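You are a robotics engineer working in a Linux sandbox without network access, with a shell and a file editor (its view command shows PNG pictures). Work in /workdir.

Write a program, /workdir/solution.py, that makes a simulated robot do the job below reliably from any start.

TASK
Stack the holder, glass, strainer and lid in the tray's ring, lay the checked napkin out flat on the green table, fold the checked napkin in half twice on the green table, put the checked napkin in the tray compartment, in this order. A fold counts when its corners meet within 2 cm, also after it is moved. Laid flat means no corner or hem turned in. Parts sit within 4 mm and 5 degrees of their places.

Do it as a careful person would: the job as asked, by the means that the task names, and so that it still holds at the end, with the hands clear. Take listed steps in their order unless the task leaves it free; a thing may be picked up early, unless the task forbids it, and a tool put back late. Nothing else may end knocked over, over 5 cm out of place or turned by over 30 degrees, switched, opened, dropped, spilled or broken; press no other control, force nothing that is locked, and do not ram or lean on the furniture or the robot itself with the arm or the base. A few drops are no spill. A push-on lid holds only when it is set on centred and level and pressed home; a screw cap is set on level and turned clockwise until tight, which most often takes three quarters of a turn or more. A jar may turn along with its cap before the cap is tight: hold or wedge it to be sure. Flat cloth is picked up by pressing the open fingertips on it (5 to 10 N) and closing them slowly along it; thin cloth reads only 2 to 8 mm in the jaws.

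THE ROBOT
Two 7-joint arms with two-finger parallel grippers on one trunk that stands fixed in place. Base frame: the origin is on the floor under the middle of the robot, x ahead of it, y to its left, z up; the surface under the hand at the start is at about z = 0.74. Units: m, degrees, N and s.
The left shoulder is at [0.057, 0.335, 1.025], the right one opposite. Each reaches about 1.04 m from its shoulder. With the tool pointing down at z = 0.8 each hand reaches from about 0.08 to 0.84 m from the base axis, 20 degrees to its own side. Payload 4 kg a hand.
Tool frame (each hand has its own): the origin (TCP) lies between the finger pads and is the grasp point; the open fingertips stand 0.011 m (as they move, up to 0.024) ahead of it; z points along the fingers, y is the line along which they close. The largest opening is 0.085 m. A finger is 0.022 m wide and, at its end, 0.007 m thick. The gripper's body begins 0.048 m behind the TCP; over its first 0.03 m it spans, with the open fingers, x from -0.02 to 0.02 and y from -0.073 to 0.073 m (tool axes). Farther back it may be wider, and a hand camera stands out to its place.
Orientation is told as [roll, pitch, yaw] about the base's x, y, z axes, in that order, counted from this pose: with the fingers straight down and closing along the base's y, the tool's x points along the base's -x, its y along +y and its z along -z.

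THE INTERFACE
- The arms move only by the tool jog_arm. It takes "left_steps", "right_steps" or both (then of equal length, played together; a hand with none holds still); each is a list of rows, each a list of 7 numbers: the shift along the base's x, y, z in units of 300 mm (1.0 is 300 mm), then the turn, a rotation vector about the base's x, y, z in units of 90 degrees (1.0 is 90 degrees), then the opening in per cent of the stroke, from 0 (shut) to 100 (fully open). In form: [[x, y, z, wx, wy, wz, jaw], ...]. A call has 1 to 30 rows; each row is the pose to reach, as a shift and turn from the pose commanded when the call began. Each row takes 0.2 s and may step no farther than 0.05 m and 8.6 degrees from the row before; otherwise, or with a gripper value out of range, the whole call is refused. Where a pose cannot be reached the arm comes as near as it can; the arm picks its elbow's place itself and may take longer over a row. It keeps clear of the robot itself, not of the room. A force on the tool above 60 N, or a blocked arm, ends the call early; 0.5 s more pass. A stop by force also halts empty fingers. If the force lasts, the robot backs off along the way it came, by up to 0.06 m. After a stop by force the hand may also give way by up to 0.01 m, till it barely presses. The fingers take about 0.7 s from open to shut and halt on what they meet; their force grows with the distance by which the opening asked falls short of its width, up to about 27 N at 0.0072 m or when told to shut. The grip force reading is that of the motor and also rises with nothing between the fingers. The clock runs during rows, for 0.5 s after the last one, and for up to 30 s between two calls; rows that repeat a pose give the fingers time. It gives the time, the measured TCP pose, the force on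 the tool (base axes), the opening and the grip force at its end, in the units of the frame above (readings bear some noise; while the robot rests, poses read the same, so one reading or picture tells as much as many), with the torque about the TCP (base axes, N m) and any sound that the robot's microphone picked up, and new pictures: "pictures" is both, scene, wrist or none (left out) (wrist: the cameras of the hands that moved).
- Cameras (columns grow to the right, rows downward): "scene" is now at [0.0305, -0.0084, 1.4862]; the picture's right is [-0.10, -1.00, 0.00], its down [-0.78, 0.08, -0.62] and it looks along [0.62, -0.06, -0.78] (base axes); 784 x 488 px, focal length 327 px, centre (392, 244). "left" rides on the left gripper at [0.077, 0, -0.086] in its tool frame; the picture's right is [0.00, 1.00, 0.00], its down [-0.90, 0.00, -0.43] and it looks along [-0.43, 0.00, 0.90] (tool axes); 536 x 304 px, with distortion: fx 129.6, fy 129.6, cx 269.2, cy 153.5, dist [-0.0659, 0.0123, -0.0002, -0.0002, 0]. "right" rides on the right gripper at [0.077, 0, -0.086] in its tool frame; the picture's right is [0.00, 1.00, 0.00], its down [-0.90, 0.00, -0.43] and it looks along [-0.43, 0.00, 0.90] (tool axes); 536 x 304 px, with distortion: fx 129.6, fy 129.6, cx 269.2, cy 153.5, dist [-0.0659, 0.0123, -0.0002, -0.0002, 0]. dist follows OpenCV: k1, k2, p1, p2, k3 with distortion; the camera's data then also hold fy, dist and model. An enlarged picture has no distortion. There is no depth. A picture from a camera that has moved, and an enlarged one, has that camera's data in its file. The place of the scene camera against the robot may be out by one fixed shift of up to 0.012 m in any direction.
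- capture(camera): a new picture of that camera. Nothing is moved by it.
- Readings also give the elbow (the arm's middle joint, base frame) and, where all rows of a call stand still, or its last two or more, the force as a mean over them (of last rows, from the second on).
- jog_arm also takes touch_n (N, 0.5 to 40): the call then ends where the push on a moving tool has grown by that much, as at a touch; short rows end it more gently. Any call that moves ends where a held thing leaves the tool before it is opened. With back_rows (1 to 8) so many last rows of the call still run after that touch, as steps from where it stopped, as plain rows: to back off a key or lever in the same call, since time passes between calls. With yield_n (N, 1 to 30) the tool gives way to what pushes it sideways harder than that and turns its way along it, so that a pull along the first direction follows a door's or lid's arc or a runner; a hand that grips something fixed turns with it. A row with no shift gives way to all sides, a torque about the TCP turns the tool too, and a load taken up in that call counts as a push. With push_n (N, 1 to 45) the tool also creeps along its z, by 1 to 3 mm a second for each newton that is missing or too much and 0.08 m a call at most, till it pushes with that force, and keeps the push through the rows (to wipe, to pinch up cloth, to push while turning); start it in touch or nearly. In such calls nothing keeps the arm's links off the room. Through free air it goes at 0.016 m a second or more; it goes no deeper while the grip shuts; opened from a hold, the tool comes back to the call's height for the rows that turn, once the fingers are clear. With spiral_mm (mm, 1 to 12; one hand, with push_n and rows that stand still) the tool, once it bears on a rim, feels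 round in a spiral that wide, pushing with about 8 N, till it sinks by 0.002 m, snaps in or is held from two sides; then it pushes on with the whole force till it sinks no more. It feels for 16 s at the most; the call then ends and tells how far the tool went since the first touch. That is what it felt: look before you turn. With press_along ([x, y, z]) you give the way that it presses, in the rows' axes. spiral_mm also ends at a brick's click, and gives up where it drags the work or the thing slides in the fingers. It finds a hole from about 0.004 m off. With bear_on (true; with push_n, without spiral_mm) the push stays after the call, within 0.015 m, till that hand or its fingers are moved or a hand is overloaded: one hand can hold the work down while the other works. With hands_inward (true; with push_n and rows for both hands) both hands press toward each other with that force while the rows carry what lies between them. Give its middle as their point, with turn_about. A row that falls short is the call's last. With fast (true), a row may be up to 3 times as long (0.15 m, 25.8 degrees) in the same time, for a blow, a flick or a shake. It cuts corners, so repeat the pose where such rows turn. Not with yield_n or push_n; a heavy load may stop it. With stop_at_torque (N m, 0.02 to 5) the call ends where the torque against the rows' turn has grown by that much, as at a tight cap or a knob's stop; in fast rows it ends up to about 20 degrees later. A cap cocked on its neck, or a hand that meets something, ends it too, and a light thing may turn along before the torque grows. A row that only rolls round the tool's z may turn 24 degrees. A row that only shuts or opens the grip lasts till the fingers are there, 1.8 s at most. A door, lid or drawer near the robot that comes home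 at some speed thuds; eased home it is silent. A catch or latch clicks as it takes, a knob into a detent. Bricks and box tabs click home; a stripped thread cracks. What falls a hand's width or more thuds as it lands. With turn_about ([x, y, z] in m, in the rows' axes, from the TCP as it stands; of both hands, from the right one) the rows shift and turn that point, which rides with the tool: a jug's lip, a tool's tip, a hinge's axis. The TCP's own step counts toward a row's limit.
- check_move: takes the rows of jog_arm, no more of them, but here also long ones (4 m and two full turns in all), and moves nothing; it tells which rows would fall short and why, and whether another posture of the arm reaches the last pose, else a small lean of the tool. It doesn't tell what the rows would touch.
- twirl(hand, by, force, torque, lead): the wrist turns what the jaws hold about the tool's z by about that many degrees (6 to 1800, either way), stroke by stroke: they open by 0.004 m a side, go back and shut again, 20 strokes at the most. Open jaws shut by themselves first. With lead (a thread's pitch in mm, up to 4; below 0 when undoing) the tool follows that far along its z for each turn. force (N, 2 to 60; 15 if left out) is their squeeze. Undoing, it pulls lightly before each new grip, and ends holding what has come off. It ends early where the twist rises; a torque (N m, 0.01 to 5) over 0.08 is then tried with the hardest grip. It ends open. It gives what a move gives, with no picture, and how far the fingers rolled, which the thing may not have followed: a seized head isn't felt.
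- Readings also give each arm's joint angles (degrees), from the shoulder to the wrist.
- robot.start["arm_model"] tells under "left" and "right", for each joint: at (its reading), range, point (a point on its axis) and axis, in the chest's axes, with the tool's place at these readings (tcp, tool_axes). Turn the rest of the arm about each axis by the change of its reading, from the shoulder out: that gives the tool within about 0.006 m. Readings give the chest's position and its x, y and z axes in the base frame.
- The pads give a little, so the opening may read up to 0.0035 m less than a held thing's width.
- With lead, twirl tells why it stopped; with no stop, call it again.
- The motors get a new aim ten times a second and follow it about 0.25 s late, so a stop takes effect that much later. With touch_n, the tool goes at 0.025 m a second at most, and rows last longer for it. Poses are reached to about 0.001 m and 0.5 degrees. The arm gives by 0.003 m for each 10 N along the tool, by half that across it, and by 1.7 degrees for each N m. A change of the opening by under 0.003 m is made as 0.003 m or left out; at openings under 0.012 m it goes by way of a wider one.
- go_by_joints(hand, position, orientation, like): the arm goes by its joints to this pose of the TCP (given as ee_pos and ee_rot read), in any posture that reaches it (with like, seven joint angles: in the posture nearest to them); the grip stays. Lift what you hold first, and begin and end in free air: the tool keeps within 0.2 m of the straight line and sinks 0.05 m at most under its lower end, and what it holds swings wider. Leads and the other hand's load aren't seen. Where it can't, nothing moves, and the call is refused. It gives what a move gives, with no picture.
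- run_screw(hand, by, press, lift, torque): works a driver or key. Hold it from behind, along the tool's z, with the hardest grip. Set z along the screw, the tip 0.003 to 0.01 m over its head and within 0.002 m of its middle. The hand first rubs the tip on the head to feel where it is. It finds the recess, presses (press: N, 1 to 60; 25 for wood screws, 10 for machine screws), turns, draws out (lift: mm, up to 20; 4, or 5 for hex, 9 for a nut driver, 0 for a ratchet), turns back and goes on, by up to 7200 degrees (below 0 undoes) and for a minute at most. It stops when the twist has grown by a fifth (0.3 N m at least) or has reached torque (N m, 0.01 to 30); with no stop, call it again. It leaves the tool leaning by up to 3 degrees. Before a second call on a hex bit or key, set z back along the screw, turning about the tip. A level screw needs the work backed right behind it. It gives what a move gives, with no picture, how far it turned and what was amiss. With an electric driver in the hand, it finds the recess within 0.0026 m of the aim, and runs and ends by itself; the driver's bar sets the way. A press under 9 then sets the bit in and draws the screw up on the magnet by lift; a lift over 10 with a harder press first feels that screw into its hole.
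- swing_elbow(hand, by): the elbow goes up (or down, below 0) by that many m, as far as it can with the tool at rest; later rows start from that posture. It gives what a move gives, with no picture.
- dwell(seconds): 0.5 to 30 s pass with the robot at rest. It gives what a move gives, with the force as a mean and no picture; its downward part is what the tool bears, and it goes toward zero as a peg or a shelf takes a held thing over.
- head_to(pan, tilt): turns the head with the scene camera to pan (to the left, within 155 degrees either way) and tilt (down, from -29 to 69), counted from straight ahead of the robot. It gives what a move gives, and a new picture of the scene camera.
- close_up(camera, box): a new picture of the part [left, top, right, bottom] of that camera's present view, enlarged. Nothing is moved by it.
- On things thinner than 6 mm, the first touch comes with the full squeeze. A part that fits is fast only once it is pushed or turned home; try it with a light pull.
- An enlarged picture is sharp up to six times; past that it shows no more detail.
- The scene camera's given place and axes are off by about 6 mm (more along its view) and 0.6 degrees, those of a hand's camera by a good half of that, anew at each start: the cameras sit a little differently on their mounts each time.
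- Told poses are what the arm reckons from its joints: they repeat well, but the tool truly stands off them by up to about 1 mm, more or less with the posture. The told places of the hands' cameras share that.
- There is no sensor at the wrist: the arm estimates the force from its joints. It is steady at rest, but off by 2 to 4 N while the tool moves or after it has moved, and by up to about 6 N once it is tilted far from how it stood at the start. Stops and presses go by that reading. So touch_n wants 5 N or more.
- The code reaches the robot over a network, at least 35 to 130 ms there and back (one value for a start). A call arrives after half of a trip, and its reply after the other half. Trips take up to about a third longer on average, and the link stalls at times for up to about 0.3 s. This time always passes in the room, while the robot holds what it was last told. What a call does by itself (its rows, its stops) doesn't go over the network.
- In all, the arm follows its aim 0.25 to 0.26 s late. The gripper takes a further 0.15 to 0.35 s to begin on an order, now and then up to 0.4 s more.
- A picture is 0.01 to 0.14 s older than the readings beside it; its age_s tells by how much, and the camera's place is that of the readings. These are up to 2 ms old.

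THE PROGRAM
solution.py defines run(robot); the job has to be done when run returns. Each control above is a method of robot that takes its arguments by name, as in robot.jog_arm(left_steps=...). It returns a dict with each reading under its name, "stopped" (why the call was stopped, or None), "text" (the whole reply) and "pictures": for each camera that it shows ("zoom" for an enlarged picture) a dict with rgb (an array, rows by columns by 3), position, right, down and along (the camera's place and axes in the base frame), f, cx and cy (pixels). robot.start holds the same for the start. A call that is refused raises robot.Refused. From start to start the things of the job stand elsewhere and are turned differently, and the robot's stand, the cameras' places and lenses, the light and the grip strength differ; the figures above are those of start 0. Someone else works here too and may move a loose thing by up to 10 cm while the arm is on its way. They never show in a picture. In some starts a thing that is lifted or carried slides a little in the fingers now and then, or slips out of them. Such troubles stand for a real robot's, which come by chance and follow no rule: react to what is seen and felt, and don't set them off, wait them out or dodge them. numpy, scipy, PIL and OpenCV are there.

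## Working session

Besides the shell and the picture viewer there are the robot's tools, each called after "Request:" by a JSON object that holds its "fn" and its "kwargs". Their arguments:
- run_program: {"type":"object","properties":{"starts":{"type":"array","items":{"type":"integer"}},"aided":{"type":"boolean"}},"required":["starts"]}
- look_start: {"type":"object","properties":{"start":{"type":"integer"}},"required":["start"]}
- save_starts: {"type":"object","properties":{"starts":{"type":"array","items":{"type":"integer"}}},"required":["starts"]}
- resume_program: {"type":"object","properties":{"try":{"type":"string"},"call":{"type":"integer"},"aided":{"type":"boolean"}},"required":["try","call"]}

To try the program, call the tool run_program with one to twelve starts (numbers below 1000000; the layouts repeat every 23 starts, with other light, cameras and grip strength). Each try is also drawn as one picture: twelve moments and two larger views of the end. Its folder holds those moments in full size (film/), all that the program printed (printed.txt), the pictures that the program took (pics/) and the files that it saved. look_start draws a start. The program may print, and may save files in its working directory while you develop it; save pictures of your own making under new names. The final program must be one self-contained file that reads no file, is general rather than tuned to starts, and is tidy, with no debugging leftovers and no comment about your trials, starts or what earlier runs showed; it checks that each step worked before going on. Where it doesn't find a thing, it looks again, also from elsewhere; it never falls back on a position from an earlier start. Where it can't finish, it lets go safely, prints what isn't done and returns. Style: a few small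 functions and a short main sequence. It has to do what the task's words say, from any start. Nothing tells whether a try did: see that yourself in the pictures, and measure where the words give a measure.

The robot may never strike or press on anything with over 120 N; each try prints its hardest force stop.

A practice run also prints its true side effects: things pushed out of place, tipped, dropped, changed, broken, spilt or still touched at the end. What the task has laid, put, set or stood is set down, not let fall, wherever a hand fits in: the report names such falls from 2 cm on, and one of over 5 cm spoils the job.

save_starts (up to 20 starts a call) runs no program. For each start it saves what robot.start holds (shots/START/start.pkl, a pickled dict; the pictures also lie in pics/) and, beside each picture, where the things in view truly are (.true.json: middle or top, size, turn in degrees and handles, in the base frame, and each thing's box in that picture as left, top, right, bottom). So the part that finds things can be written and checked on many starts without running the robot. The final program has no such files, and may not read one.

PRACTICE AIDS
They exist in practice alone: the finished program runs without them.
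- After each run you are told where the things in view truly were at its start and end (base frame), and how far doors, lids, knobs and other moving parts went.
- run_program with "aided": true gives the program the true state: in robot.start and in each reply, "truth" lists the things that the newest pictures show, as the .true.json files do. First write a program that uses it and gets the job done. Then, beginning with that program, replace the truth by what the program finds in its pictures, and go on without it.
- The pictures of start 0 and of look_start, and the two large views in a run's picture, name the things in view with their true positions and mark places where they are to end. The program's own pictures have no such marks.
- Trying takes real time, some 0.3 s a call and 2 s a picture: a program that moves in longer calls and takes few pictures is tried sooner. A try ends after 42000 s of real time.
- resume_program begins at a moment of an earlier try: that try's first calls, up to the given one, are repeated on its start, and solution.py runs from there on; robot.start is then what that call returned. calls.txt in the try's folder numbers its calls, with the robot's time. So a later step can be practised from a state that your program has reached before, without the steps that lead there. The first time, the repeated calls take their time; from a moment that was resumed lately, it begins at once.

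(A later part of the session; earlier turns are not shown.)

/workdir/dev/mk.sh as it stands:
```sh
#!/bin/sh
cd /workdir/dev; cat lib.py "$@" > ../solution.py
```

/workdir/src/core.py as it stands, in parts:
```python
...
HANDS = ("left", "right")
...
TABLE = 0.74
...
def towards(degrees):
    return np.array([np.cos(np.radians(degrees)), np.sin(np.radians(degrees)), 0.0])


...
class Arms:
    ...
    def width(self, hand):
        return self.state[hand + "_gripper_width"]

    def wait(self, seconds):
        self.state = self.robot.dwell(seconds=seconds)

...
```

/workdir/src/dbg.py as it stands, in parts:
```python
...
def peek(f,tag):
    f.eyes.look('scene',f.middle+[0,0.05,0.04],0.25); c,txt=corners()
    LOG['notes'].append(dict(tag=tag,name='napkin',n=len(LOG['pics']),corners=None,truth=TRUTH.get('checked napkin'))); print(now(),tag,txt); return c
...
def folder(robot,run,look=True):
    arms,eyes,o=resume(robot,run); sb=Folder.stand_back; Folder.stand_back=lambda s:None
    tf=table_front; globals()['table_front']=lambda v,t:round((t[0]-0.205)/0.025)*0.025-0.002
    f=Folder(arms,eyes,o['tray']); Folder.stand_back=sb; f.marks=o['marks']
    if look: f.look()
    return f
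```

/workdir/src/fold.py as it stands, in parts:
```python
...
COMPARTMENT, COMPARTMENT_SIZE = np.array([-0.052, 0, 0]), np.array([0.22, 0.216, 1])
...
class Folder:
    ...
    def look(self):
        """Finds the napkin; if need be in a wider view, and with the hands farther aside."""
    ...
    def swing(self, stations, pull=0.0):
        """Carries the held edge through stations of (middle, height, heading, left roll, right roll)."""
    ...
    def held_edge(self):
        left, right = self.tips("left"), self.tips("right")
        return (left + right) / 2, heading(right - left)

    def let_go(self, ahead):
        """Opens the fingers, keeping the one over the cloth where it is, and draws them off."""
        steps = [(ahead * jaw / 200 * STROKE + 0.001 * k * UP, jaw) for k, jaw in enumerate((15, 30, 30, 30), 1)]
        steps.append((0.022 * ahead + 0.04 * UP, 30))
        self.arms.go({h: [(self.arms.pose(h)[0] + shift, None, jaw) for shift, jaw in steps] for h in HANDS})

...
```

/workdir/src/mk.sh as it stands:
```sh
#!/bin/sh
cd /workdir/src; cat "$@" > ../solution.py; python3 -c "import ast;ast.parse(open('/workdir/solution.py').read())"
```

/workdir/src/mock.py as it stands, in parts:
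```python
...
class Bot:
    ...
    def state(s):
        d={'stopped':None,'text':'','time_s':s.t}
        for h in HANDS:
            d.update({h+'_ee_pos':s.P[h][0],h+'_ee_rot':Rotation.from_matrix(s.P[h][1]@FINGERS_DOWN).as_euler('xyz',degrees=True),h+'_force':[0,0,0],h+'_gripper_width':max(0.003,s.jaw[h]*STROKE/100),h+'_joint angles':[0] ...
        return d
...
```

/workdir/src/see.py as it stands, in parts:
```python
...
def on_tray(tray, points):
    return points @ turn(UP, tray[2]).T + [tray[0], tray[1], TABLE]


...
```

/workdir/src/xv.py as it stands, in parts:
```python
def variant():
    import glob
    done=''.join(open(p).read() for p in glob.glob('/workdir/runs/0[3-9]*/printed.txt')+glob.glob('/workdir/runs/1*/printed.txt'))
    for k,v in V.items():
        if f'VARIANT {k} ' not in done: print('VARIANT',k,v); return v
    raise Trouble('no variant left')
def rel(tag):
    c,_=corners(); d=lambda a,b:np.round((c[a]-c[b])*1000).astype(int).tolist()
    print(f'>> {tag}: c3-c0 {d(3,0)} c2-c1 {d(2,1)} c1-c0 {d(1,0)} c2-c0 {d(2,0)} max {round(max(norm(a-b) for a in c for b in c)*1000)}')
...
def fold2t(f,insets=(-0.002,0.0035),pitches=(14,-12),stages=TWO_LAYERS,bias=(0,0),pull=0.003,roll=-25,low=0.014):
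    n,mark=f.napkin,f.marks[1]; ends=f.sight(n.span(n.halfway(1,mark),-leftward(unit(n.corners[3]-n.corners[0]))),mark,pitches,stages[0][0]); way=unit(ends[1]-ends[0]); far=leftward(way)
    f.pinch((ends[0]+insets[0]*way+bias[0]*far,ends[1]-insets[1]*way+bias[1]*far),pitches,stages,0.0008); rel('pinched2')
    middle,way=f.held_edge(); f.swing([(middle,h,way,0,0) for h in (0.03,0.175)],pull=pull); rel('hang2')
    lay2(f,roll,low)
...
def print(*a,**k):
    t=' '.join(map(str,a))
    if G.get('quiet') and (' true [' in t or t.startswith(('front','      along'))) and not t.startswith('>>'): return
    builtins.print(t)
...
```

Request:
{"fn": "resume_program", "kwargs": {"try": "039_start70", "call": 89, "aided": true}}

```text
start 70: the program ran to its end; ended at 140 s after 30 calls; force stops 0; side effects: none; picture: runs/048_start70/film.png
truly, at the start (base frame, m): glass holder middle [0.712, 0.372, 0.774], turned 6.0 degrees; tea glass middle [0.578, 0.415, 0.795], turned -13.0 degrees; tea strainer middle [0.47, 0.384, 0.783], turned -90.0 degrees; strainer lid middle [0.389, 0.403, 0.766], turned 74.0 degrees; checked napkin middle [0.562, -0.107, 0.751], its own corners [[0.485, 0.031, 0.741], [0.366, -0.135, 0.741], [0.649, -0.214, 0.741], [0.757, -0.072, 0.741]], 57% lying open; green table top [0.665, 0.11, 0.74], turned -90.0 degrees; tray compartment top [0.478, 0.195, 0.746], turned -90.0 degrees; narrow board middle [0.525, 0.384, 0.746], turned -90.0 degrees; tea tray middle [0.53, 0.195, 0.75], turned -90.0 degrees
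truly, at the end (base frame, m): glass holder middle [0.712, 0.372, 0.774], turned 6.0 degrees; tea glass middle [0.578, 0.415, 0.795], turned -13.0 degrees; tea strainer middle [0.47, 0.384, 0.783], turned -90.0 degrees; strainer lid middle [0.389, 0.403, 0.766], turned 74.0 degrees; checked napkin middle [0.475, -0.103, 0.743], its own corners [[0.556, -0.18, 0.741], [0.547, -0.172, 0.741], [0.536, -0.18, 0.741], [0.553, -0.183, 0.741]], 27% lying open; green table top [0.665, 0.11, 0.74], turned -90.0 degrees; tray compartment top [0.478, 0.195, 0.746], turned -90.0 degrees; tea tray middle [0.53, 0.195, 0.75], turned -90.0 degrees; narrow board middle [0.525, 0.384, 0.746], turned -90.0 degrees
VARIANT g1 {'y': -0.04, 'stop': 1, 'rolls': ((-5, -5), (-5, -5), (-8, -8), (-15, -15), (-25, -25))}
115.3 sight -0.20748524858658512 shift [[1.6, 2.9], [-2.1, -0.4]] ends [[0.5007, -0.1178], [0.4948, -0.2794]]
      stagger [9.6 9.6]
121.7 pinch True [(0.003, 13.6, 8.6), (0.0034, 29.9, 9.2)] drift [1.3, 0.8]
>> pinched2: c3-c0 [-1, 2, 0] c2-c1 [-1, 3, 0] c1-c0 [284, -9, 1] c2-c0 [283, -6, 1] max 285
>> hang2: c3-c0 [5, 2, -3] c2-c1 [-12, 12, -5] c1-c0 [32, -1, 3] c2-c0 [20, 11, -2] max 32
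>> turned: c3-c0 [-4, 5, -4] c2-c1 [-12, -1, -2] c1-c0 [-6, 20, 0] c2-c0 [-18, 19, -2] max 26
>> laid2: c3-c0 [-4, -3, 0] c2-c1 [-11, -9, 0] c1-c0 [-9, 9, 0] c2-c0 [-20, 0, 0] max 20
>> FOLD2: c3-c0 [-3, -3, 0] c2-c1 [-11, -8, 0] c1-c0 [-9, 8, 0] c2-c0 [-20, 0, 0] max 20
real 359.85727286338806
```

Request:
{"fn": "resume_program", "kwargs": {"try": "039_start70", "call": 89, "aided": true}}

```text
start 70: the program ran to its end; ended at 141 s after 31 calls; force stops 0; side effects: none; picture: runs/049_start70/film.png
truly, at the start (base frame, m): glass holder middle [0.712, 0.372, 0.774], turned 6.0 degrees; tea glass middle [0.578, 0.415, 0.795], turned -13.0 degrees; tea strainer middle [0.47, 0.384, 0.783], turned -90.0 degrees; strainer lid middle [0.389, 0.403, 0.766], turned 74.0 degrees; checked napkin middle [0.562, -0.107, 0.751], its own corners [[0.485, 0.031, 0.741], [0.366, -0.135, 0.741], [0.649, -0.214, 0.741], [0.757, -0.072, 0.741]], 57% lying open; green table top [0.665, 0.11, 0.74], turned -90.0 degrees; tray compartment top [0.478, 0.195, 0.746], turned -90.0 degrees; narrow board middle [0.525, 0.384, 0.746], turned -90.0 degrees; tea tray middle [0.53, 0.195, 0.75], turned -90.0 degrees
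truly, at the end (base frame, m): glass holder middle [0.712, 0.372, 0.774], turned 6.0 degrees; tea glass middle [0.578, 0.415, 0.795], turned -13.0 degrees; tea strainer middle [0.47, 0.384, 0.783], turned -90.0 degrees; strainer lid middle [0.389, 0.403, 0.766], turned 74.0 degrees; checked napkin middle [0.477, -0.1, 0.743], its own corners [[0.561, -0.177, 0.741], [0.549, -0.169, 0.741], [0.54, -0.175, 0.741], [0.554, -0.179, 0.741]], 27% lying open; green table top [0.665, 0.11, 0.74], turned -90.0 degrees; tray compartment top [0.478, 0.195, 0.746], turned -90.0 degrees; tea tray middle [0.53, 0.195, 0.75], turned -90.0 degrees; narrow board middle [0.525, 0.384, 0.746], turned -90.0 degrees
VARIANT g2 {'y': -0.04, 'stop': 1, 'rolls': ((0, -10), (0, -25), (0, -25), (-5, -25), (-15, -25))}
113.8 sight -0.20748524858658512 shift [[1.9, 2.6], [-2.0, -0.4]] ends [[0.5009, -0.1181], [0.4949, -0.2794]]
      stagger [9.5 9.6]
120.4 pinch True [(0.0027, 29.7, 7.4), (0.003, 29.4, 8.2)] drift [2.1, 0.5]
>> pinched2: c3-c0 [-1, 3, 0] c2-c1 [-1, 3, -1] c1-c0 [285, -11, 1] c2-c0 [284, -8, 0] max 286
>> hang2: c3-c0 [4, 0, -2] c2-c1 [2, 10, -6] c1-c0 [18, -2, 3] c2-c0 [20, 8, -3] max 22
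127.6   ! left hand out of reach, approached as far as the arm can: row 9 (row 9: the arm would meet the other arm; short by 0.009 m and 5.0 degrees)
>> turned: c3-c0 [-5, 6, -5] c2-c1 [-10, 2, -2] c1-c0 [-10, 20, -3] c2-c0 [-20, 22, -5] max 30
>> laid2: c3-c0 [-6, -2, 0] c2-c1 [-10, -6, 0] c1-c0 [-11, 8, 0] c2-c0 [-21, 2, 0] max 21
>> FOLD2: c3-c0 [-7, -2, 0] c2-c1 [-9, -6, 0] c1-c0 [-12, 8, 0] c2-c0 [-21, 2, 0] max 21
real 346.64818811416626
```

Request:
{"fn": "resume_program", "kwargs": {"try": "039_start70", "call": 89, "aided": true}}

```text
start 70: the program ran to its end; ended at 138 s after 30 calls; force stops 0; side effects: none; picture: runs/050_start70/film.png
truly, at the start (base frame, m): glass holder middle [0.712, 0.372, 0.774], turned 6.0 degrees; tea glass middle [0.578, 0.415, 0.795], turned -13.0 degrees; tea strainer middle [0.47, 0.384, 0.783], turned -90.0 degrees; strainer lid middle [0.389, 0.403, 0.766], turned 74.0 degrees; checked napkin middle [0.562, -0.107, 0.751], its own corners [[0.485, 0.031, 0.741], [0.366, -0.135, 0.741], [0.649, -0.214, 0.741], [0.757, -0.072, 0.741]], 57% lying open; green table top [0.665, 0.11, 0.74], turned -90.0 degrees; tray compartment top [0.478, 0.195, 0.746], turned -90.0 degrees; narrow board middle [0.525, 0.384, 0.746], turned -90.0 degrees; tea tray middle [0.53, 0.195, 0.75], turned -90.0 degrees
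truly, at the end (base frame, m): glass holder middle [0.712, 0.372, 0.774], turned 6.0 degrees; tea glass middle [0.578, 0.415, 0.795], turned -13.0 degrees; tea strainer middle [0.47, 0.384, 0.783], turned -90.0 degrees; strainer lid middle [0.389, 0.403, 0.766], turned 74.0 degrees; checked napkin middle [0.481, -0.19, 0.744], its own corners [[0.561, -0.269, 0.742], [0.565, -0.249, 0.741], [0.554, -0.256, 0.741], [0.562, -0.264, 0.742]], 26% lying open; green table top [0.665, 0.11, 0.74], turned -90.0 degrees; tray compartment top [0.478, 0.195, 0.746], turned -90.0 degrees; tea tray middle [0.53, 0.195, 0.75], turned -90.0 degrees; narrow board middle [0.525, 0.384, 0.746], turned -90.0 degrees
VARIANT g3 {'oblique': 20, 'stop': 1}
114.4 sight -0.20748524858658512 shift [[1.7, 2.9], [-2.1, -0.4]] ends [[0.5008, -0.1178], [0.4948, -0.2794]]
      stagger [9.6 9.6]
121.4 pinch True [(0.0046, 7.8, 8.7), (0.0034, 29.3, 7.8)] drift [2.3, -0.3]
>> pinched2: c3-c0 [-1, 2, 0] c2-c1 [-1, 4, 0] c1-c0 [284, -9, 1] c2-c0 [283, -5, 1] max 285
>> hang2: c3-c0 [2, 2, -3] c2-c1 [3, 10, -4] c1-c0 [16, 2, 1] c2-c0 [19, 12, -3] max 23
>> turned: c3-c0 [-4, 5, -5] c2-c1 [-10, 2, -1] c1-c0 [-5, 16, -2] c2-c0 [-15, 18, -3] max 24
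>> laid2: c3-c0 [2, 5, 0] c2-c1 [-11, -7, 0] c1-c0 [5, 20, -1] c2-c0 [-6, 13, -1] max 21
>> FOLD2: c3-c0 [1, 5, 0] c2-c1 [-11, -7, 0] c1-c0 [4, 20, -1] c2-c0 [-7, 13, -1] max 20
real 307.4517226219177
```

```bash
cd /workdir/src; cat >> xv.py <<'EOF'
def lay2(f,roll=-25,low=0.014):
    o=G.get('lay',{}); rl=o.get('rolls',((-35,-10),(-35,-12),(-30,-20),(-25,-25))); ob=o.get('oblique',0); yaw=o.get('yaw',0)
    middle,way=f.held_edge(); end,ahead=np.array([on_tray(f.tray,COMPARTMENT)[0],o.get('y',min(f.left-0.09,-0.13)),TABLE]),towards(90+ob)
    st=[(end-0.19*ahead,0.175,yaw),(end-0.155*ahead,0.14,yaw),(end-0.08*ahead,0.08,yaw/2),(end,low,0)]
    st=[(*s,*r) for s,r in zip(st,rl)]; n=o.get('n',13)
    arc=[(middle+t*(st[0][0]-middle),0.175,way+t*(yaw-way),t*rl[0][0],t*rl[0][1]) for t in np.arange(1,n+1)/n]
    f.swing(arc); f.arms.wait(0.5); peek(f,'turned'); rel('turned'); print([(f.arms.width(h),f.arms.state[h+'_force']) for h in HANDS])
    f.swing(st[1:]); peek(f,'laid'); rel('laid2'); f.let_go(towards(90)); f.look(); rel('FOLD2')
EOF
cat > x9.py <<'EOF'
V={'h1':(dict(),dict()),'h2':(dict(oblique=9,rolls=((-35,-10),(-38,-15),(-40,-28),(-40,-36))),dict(pitches=(14,-7),stages=((66,66,58,50,42,42),(34,26,26),(18,0))))}
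def dev(robot):
    G['lay'],k=variant(); f=folder(robot,'035'); fold2t(f,bias=(-0.0015,-0.001),insets=(0.003,0.0035),**k)
EOF
./mk.sh $(cat ALL) dbg.py xv.py x9.py
```

```text
(no output)
```

Request:
{"fn": "resume_program", "kwargs": {"try": "039_start70", "call": 89, "aided": true}}

```text
start 70: the program ran to its end; ended at 138 s after 30 calls; force stops 0; side effects: none; picture: runs/051_start70/film.png
truly, at the start (base frame, m): glass holder middle [0.712, 0.372, 0.774], turned 6.0 degrees; tea glass middle [0.578, 0.415, 0.795], turned -13.0 degrees; tea strainer middle [0.47, 0.384, 0.783], turned -90.0 degrees; strainer lid middle [0.389, 0.403, 0.766], turned 74.0 degrees; checked napkin middle [0.562, -0.107, 0.751], its own corners [[0.485, 0.031, 0.741], [0.366, -0.135, 0.741], [0.649, -0.214, 0.741], [0.757, -0.072, 0.741]], 57% lying open; green table top [0.665, 0.11, 0.74], turned -90.0 degrees; tray compartment top [0.478, 0.195, 0.746], turned -90.0 degrees; narrow board middle [0.525, 0.384, 0.746], turned -90.0 degrees; tea tray middle [0.53, 0.195, 0.75], turned -90.0 degrees
truly, at the end (base frame, m): glass holder middle [0.712, 0.372, 0.774], turned 6.0 degrees; tea glass middle [0.578, 0.415, 0.795], turned -13.0 degrees; tea strainer middle [0.47, 0.384, 0.783], turned -90.0 degrees; strainer lid middle [0.389, 0.403, 0.766], turned 74.0 degrees; checked napkin middle [0.466, -0.194, 0.746], its own corners [[0.543, -0.272, 0.742], [0.532, -0.262, 0.741], [0.528, -0.278, 0.741], [0.532, -0.28, 0.742]], 26% lying open; green table top [0.665, 0.11, 0.74], turned -90.0 degrees; tray compartment top [0.478, 0.195, 0.746], turned -90.0 degrees; tea tray middle [0.53, 0.195, 0.75], turned -90.0 degrees; narrow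 board middle [0.525, 0.384, 0.746], turned -90.0 degrees
VARIANT h1 ({}, {})
113.8 sight -0.20748524858658512 shift [[1.9, 2.7], [-2.0, -0.6]] ends [[0.5009, -0.1179], [0.4949, -0.2796]]
      stagger [9.6 9.7]
120.8 pinch True [(0.0019, 7.1, 7.3), (0.0027, 6.5, 10.0)] drift [0.4, -0.6]
>> pinched2: c3-c0 [2, 1, -1] c2-c1 [-1, 4, -1] c1-c0 [287, -7, 0] c2-c0 [286, -3, -1] max 287
>> hang2: c3-c0 [3, 1, -4] c2-c1 [0, 8, -3] c1-c0 [15, -6, 1] c2-c0 [15, 2, -2] max 16
>> turned: c3-c0 [-8, 4, -7] c2-c1 [-7, -4, -4] c1-c0 [4, 20, -3] c2-c0 [-3, 16, -7] max 21
[(0.0019, [0.2, -0.1, 0.3]), (0.0023, [0.0, 1.5, 0.8])]
>> laid2: c3-c0 [-11, -8, 0] c2-c1 [-5, -16, 0] c1-c0 [-11, 9, -1] c2-c0 [-16, -7, -1] max 17
>> FOLD2: c3-c0 [-11, -8, 0] c2-c1 [-4, -16, 0] c1-c0 [-11, 10, -1] c2-c0 [-15, -6, -1] max 18
real 345.74243783950806
```

Request:
{"fn": "resume_program", "kwargs": {"try": "039_start70", "call": 89, "aided": true}}

```text
start 70: the program ran to its end; ended at 140 s after 31 calls; force stops 0; side effects: none; picture: runs/052_start70/film.png
truly, at the start (base frame, m): glass holder middle [0.712, 0.372, 0.774], turned 6.0 degrees; tea glass middle [0.578, 0.415, 0.795], turned -13.0 degrees; tea strainer middle [0.47, 0.384, 0.783], turned -90.0 degrees; strainer lid middle [0.389, 0.403, 0.766], turned 74.0 degrees; checked napkin middle [0.562, -0.107, 0.751], its own corners [[0.485, 0.031, 0.741], [0.366, -0.135, 0.741], [0.649, -0.214, 0.741], [0.757, -0.072, 0.741]], 57% lying open; green table top [0.665, 0.11, 0.74], turned -90.0 degrees; tray compartment top [0.478, 0.195, 0.746], turned -90.0 degrees; narrow board middle [0.525, 0.384, 0.746], turned -90.0 degrees; tea tray middle [0.53, 0.195, 0.75], turned -90.0 degrees
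truly, at the end (base frame, m): glass holder middle [0.712, 0.372, 0.774], turned 6.0 degrees; tea glass middle [0.578, 0.415, 0.795], turned -13.0 degrees; tea strainer middle [0.47, 0.384, 0.783], turned -90.0 degrees; strainer lid middle [0.389, 0.403, 0.766], turned 74.0 degrees; checked napkin middle [0.473, -0.189, 0.744], its own corners [[0.545, -0.267, 0.742], [0.558, -0.253, 0.741], [0.542, -0.267, 0.741], [0.536, -0.274, 0.742]], 26% lying open; green table top [0.665, 0.11, 0.74], turned -90.0 degrees; tray compartment top [0.478, 0.195, 0.746], turned -90.0 degrees; tea tray middle [0.53, 0.195, 0.75], turned -90.0 degrees; narrow board middle [0.525, 0.384, 0.746], turned -90.0 degrees
VARIANT h2 ({'oblique': 9, 'rolls': ((-35, -10), (-38, -15), (-40, -28), (-40, -36))}, {'pitches': (14, -7), 'stages': ((66, 66, 58, 50, 42, 42), (34, 26, 26), (18, 0))})
114.4 sight -0.20748524858658512 shift [[1.6, 2.5], [-2.2, -0.3]] ends [[0.5006, -0.1182], [0.4947, -0.2793]]
      stagger [9.7 9.6]
121.9 pinch True [(0.003, 15.1, 8.4), (0.0049, 3.6, 7.5)] drift [1.9, -0.3]
>> pinched2: c3-c0 [0, 0, -1] c2-c1 [-1, 3, -1] c1-c0 [284, -13, 0] c2-c0 [283, -10, -1] max 284
>> hang2: c3-c0 [8, 7, -8] c2-c1 [4, 10, -5] c1-c0 [13, -3, -1] c2-c0 [17, 7, -6] max 19
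>> turned: c3-c0 [-8, 6, -9] c2-c1 [-14, 1, -5] c1-c0 [9, 19, -1] c2-c0 [-5, 20, -6] max 23
[(0.0027, [2.5, 0.9, 0.6]), (0.0027, [-3.2, 1.2, 1.2])]
>> laid2: c3-c0 [-7, -8, 0] c2-c1 [-15, -13, 0] c1-c0 [15, 14, -1] c2-c0 [0, 1, -1] max 31
>> FOLD2: c3-c0 [-9, -7, 0] c2-c1 [-16, -14, 0] c1-c0 [13, 14, -1] c2-c0 [-3, 0, -1] max 30
real 339.7440447807312
```

```bash
cd /workdir/src; ls -la; cat mk.sh; wc -l *.py; cat core.py
```

```text
total 236
drwxr-xr-x 3 agent agent  4096 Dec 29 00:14 .
drwxr-xr-x 8 agent agent  4096 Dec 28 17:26 ..
-rw-r--r-- 1 agent agent    59 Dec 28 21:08 ALL
-rw-r--r-- 1 agent agent  8396 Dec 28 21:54 core.py
-rw-r--r-- 1 agent agent  7238 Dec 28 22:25 dbg.py
-rw-r--r-- 1 agent agent   941 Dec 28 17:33 dd.py
-rw-r--r-- 1 agent agent 13137 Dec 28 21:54 fold.py
-rw-r--r-- 1 agent agent  1134 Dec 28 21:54 lg.py
-rw-r--r-- 1 agent agent  1413 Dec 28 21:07 main.py
-rwxr-xr-x 1 agent agent   125 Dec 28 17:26 mk.sh
-rw-r--r-- 1 agent agent  3615 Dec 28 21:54 mock.py
-rw-r--r-- 1 agent agent   793 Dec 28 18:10 n7.py
-rw-r--r-- 1 agent agent   838 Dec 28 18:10 n8.py
-rw-r--r-- 1 agent agent  6460 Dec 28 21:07 napkin.py
drwxr-xr-x 2 agent agent  4096 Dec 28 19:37 old
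-rw-r--r-- 1 agent agent 11546 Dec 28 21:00 parts.py
-rwxr-xr-x 1 agent agent   182 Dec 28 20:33 pp.sh
-rw-r--r-- 1 agent agent 13033 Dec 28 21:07 see.py
-rw-r--r-- 1 agent agent   646 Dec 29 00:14 sheet.py
-rw-r--r-- 1 agent agent 14423 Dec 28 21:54 stack.py
-rw-r--r-- 1 agent agent   827 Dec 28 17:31 t0.py
-rw-r--r-- 1 agent agent   860 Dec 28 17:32 t1.py
-rw-r--r-- 1 agent agent   836 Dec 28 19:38 t10.py
-rw-r--r-- 1 agent agent   562 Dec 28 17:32 t2.py
-rw-r--r-- 1 agent agent  2348 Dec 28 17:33 t3.py
-rw-r--r-- 1 agent agent  1452 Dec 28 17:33 t4.py
-rw-r--r-- 1 agent agent  1422 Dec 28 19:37 t5.py
-rw-r--r-- 1 agent agent   721 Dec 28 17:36 t6.py
-rw-r--r-- 1 agent agent   361 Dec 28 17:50 t7.py
-rw-r--r-- 1 agent agent  2255 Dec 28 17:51 t8.py
-rw-r--r-- 1 agent agent   887 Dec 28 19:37 t9.py
-rw-r--r-- 1 agent agent  2304 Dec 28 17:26 x1.py
-rw-r--r-- 1 agent agent   333 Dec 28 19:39 x2.py
-rw-r--r-- 1 agent agent   377 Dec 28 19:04 x3.py
-rw-r--r-- 1 agent agent   272 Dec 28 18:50 x4.py
-rw-r--r-- 1 agent agent  1002 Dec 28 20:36 x5.py
-rw-r--r-- 1 agent agent  1606 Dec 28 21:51 x6.py
-rw-r--r-- 1 agent agent   716 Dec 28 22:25 x7.py
-rw-r--r-- 1 agent agent  1254 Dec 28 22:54 x8.py
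-rw-r--r-- 1 agent agent   288 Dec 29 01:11 x9.py
-rw-r--r-- 1 agent agent   219 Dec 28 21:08 xc.py
-rw-r--r-- 1 agent agent  8653 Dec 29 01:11 xv.py
#!/bin/sh
cd /workdir/src; cat "$@" > ../solution.py; python3 -c "import ast;ast.parse(open('/workdir/solution.py').read())"
   216 core.py
   111 dbg.py
    16 dd.py
   238 fold.py
    15 lg.py
    36 main.py
    43 mock.py
    13 n7.py
    12 n8.py
   128 napkin.py
   198 parts.py
   279 see.py
    11 sheet.py
   290 stack.py
    17 t0.py
    15 t1.py
    10 t10.py
    10 t2.py
    33 t3.py
    19 t4.py
    20 t5.py
    12 t6.py
     7 t7.py
    33 t8.py
    13 t9.py
    37 x1.py
     9 x2.py
     8 x3.py
     7 x4.py
    12 x5.py
    20 x6.py
    12 x7.py
    15 x8.py
     3 x9.py
     3 xc.py
    98 xv.py
  2019 total
from contextlib import suppress

import cv2
import numpy as np
from scipy.ndimage import gaussian_filter1d
from scipy.optimize import least_squares
from scipy.spatial.transform import Rotation

HANDS = ("left", "right")
UP = np.array([0.0, 0.0, 1.0])
TABLE = 0.74
STROKE = 0.085
SHOULDER = {"left": np.array([0.057, 0.335, 1.025]), "right": np.array([0.057, -0.335, 1.025])}
FINGERS_DOWN = np.diag([-1.0, 1.0, -1.0])


class Trouble(Exception):
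    """A step did not work out."""


class Slipped(Trouble):
    """What a hand held has left it."""


# ---------------------------------------------------------------- geometry

def norm(v):
    return np.linalg.norm(v, axis=-1)


def unit(v):
    v = np.asarray(v, float)
    return v / (norm(v)[..., None] + 1e-12)


def level(v):
    return np.asarray(v, float) * [1, 1, 0]


def heading(v):
    return np.degrees(np.arctan2(v[1], v[0]))


def towards(degrees):
    return np.array([np.cos(np.radians(degrees)), np.sin(np.radians(degrees)), 0.0])


def leftward(way):
    return np.cross(UP, way)


def turn(axis, degrees):
    return Rotation.from_rotvec(unit(axis) * np.radians(degrees)).as_matrix()


def angle(a, b):
    return np.degrees(np.arccos(np.clip(unit(a) @ unit(b), -1, 1)))


def tool(yaw, pitch=0.0):
    """Tool axes: fingers down, turned by yaw, leaning to the camera's side by pitch."""
    return turn(UP, yaw) @ FINGERS_DOWN @ turn([0, 1, 0], pitch)


def bearing(hand, point):
    return heading(point - SHOULDER[hand])


def wrap(degrees):
    return (degrees + 180) % 360 - 180


def align(a, b):
    """The smallest turn that takes direction a to direction b."""
    return turn(np.cross(a, b), angle(a, b))


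def yaw_of(axes):
    return heading(-(align(axes[:, 2], -UP) @ axes)[:, 0])


def twist(hand, position, axes):
    """About how far the last joint stands from the middle of its range."""
    return wrap(bearing(hand, position) - 180 - yaw_of(axes))


def stretch(hand, position, axes):
    """Distance from shoulder to wrist."""
    return norm(position - 0.3095 * axes[:, 2] - SHOULDER[hand])


def reachable(hand, position, axes):
    return 0.255 < stretch(hand, position, axes) < 0.712 and abs(twist(hand, position, axes)) < 150


def fingertips(width):
    """How far the fingertips stand ahead of the TCP at this opening."""
    return 0.0245 - 0.0135 * (width / STROKE) ** 2.2


TIP = fingertips(0)


def within_reach(hand, tip, axes, hinge=None):
    """These axes, leaning from or to the shoulder as far as it takes to get the shut fingertips to tip."""
    hinge = -leftward(level(tip - SHOULDER[hand])) if hinge is None else hinge
    for lean in sorted(range(-20, 56), key=abs):
        leaning = turn(hinge, lean) @ axes
        if 0.275 < stretch(hand, tip - TIP * leaning[:, 2], leaning) < 0.703:
            return leaning
    return axes


def aloft(hand, point, axes, height):
    """The pose that has the fingertips at this height over point."""
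    tip = level(point) + UP * height
    axes = within_reach(hand, tip, axes)
    return tip - TIP * axes[:, 2], axes


# ---------------------------------------------------------------- arms

class Arms:
    """Moves the hands along straight lines and keeps the newest readings."""

    def __init__(self, robot):
        self.robot = robot
        self.state = robot.start
        self.jaw = {h: min(100.0, 100 * self.width(h) / STROKE) for h in HANDS}

    def pose(self, hand):
        axes = Rotation.from_euler("xyz", self.state[hand + "_ee_rot"], degrees=True).as_matrix()
        return np.array(self.state[hand + "_ee_pos"], float), axes @ FINGERS_DOWN

    def width(self, hand):
        return self.state[hand + "_gripper_width"]

    def wait(self, seconds):
        self.state = self.robot.dwell(seconds=seconds)

    def rows(self, paths, step, swing):
        """Cuts paths of (position, axes, jaw) into rows; None keeps a value."""
        now = {h: (*self.pose(h), self.jaw[h]) for h in paths}
        rows = {h: [] for h in paths}
        for points in zip(*paths.values()):
            goal = {h: [old if new is None else new for old, new in zip(now[h], (*p, None, None, None))]
                    for h, p in zip(paths, points)}
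            spin = {h: Rotation.from_matrix(goal[h][1] @ now[h][1].T).as_rotvec() for h in paths}
            need = max(max(norm(goal[h][0] - now[h][0]) / step, np.degrees(norm(spin[h])) / swing) for h in paths)
            count = max(1, int(np.ceil(need - 1e-6)))
            for h in paths:
                (p, axes, jaw), (p1, _, jaw1) = now[h], goal[h]
                rows[h] += [(p + t * (p1 - p), Rotation.from_rotvec(t * spin[h]).as_matrix() @ axes, jaw + t * (jaw1 - jaw))
                            for t in np.arange(1, count + 1) / count]
            now = goal
        return rows

    def go(self, paths, step=0.045, swing=8.0, **options):
        """Plays the paths of one or both hands together; tells why it stopped early, if it did."""
        rows = self.rows(paths, step, swing)
        while any(rows.values()):
            steps = {}
            for h in rows:
                p0, axes0 = self.pose(h)
                steps[h] = np.array([[*(p - p0) / 0.3, *Rotation.from_matrix(axes @ axes0.T).as_rotvec() / (np.pi / 2),
                                      np.clip(jaw, 0, 100)] for p, axes, jaw in rows[h][:30]])
            count = min(int(np.cumprod(norm(s[:, 3:6]) < 1.75).sum()) for s in steps.values())
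            self.state = self.robot.jog_arm(**{h + "_steps": s[:count].tolist() for h, s in steps.items()}, **options)
            for h in rows:
                self.jaw[h] = rows[h][count - 1][2]
                rows[h] = rows[h][count:]
            if "left the tool" in (self.state["stopped"] or ""):
                raise Slipped("what the hand held has slipped out")
            if self.state["stopped"] or "out of reach" in self.state["text"]:
                return self.state["stopped"] or "out of reach"
        return None

    def move(self, hand, position=None, axes=None, jaw=None, **options):
        return self.go({hand: [(position, axes, jaw)]}, **options)

    def arrived(self, hand, position, axes):
        p, now = self.pose(hand)
        return norm(p - position) < 0.005 and Rotation.from_matrix(axes @ now.T).magnitude() < 0.05

    def route(self, hand, position, axes, jaw):
        """A straight path that turns the hand the way round that its last joint allows."""
        p0, axes0 = self.pose(hand)
        joint = self.state[hand + "_joint angles"][6] * (1 if hand == "left" else -1)
        twist0 = joint + wrap(twist(hand, p0, axes0) - joint)
        spin = wrap(bearing(hand, position) - bearing(hand, p0)) - twist(hand, position, axes) + twist0
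        lean0, lean1 = (Rotation.from_matrix(align(-UP, a[:, 2])).as_rotvec() for a in (axes0, axes))
        count = int(max(norm(position - p0) / 0.044, (abs(spin) + np.degrees(norm(lean1 - lean0))) / 7.9)) + 1
        return [(p0 + t * (position - p0),
                 Rotation.from_rotvec(lean0 + t * (lean1 - lean0)).as_matrix() @ tool(yaw_of(axes0) + t * spin), jaw)
                for t in np.arange(1, count + 1) / count]

    def travel(self, goals, jaw=None):
        """Takes hands through free air to their (position, axes)."""
        paths = {h: self.route(h, *goal, jaw) for h, goal in goals.items()}
        count = max(map(len, paths.values()))
        self.go({h: path + path[-1:] * (count - len(path)) for h, path in paths.items()})
        for hand, (position, axes) in goals.items():
            if not self.arrived(hand, position, axes):
                self.go({hand: self.route(hand, position, axes, jaw)})
            if not self.arrived(hand, position, axes):
                self.change_posture(hand, position, axes)

    def change_posture(self, hand, position, axes):
        side = 1 if hand == "left" else -1
        like = [-side * bearing(hand, position), 35, 0, 80, 0, 65, side * twist(hand, position, axes)]
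        orientation = Rotation.from_matrix(axes @ FINGERS_DOWN).as_euler("xyz", degrees=True)
        try:
            self.state = self.robot.go_by_joints(hand=hand, position=position.tolist(),
                                                 orientation=orientation.tolist(), like=[float(q) for q in like])
        except self.robot.Refused:
            raise Trouble(f"the {hand} hand cannot get where it is needed") from None
```

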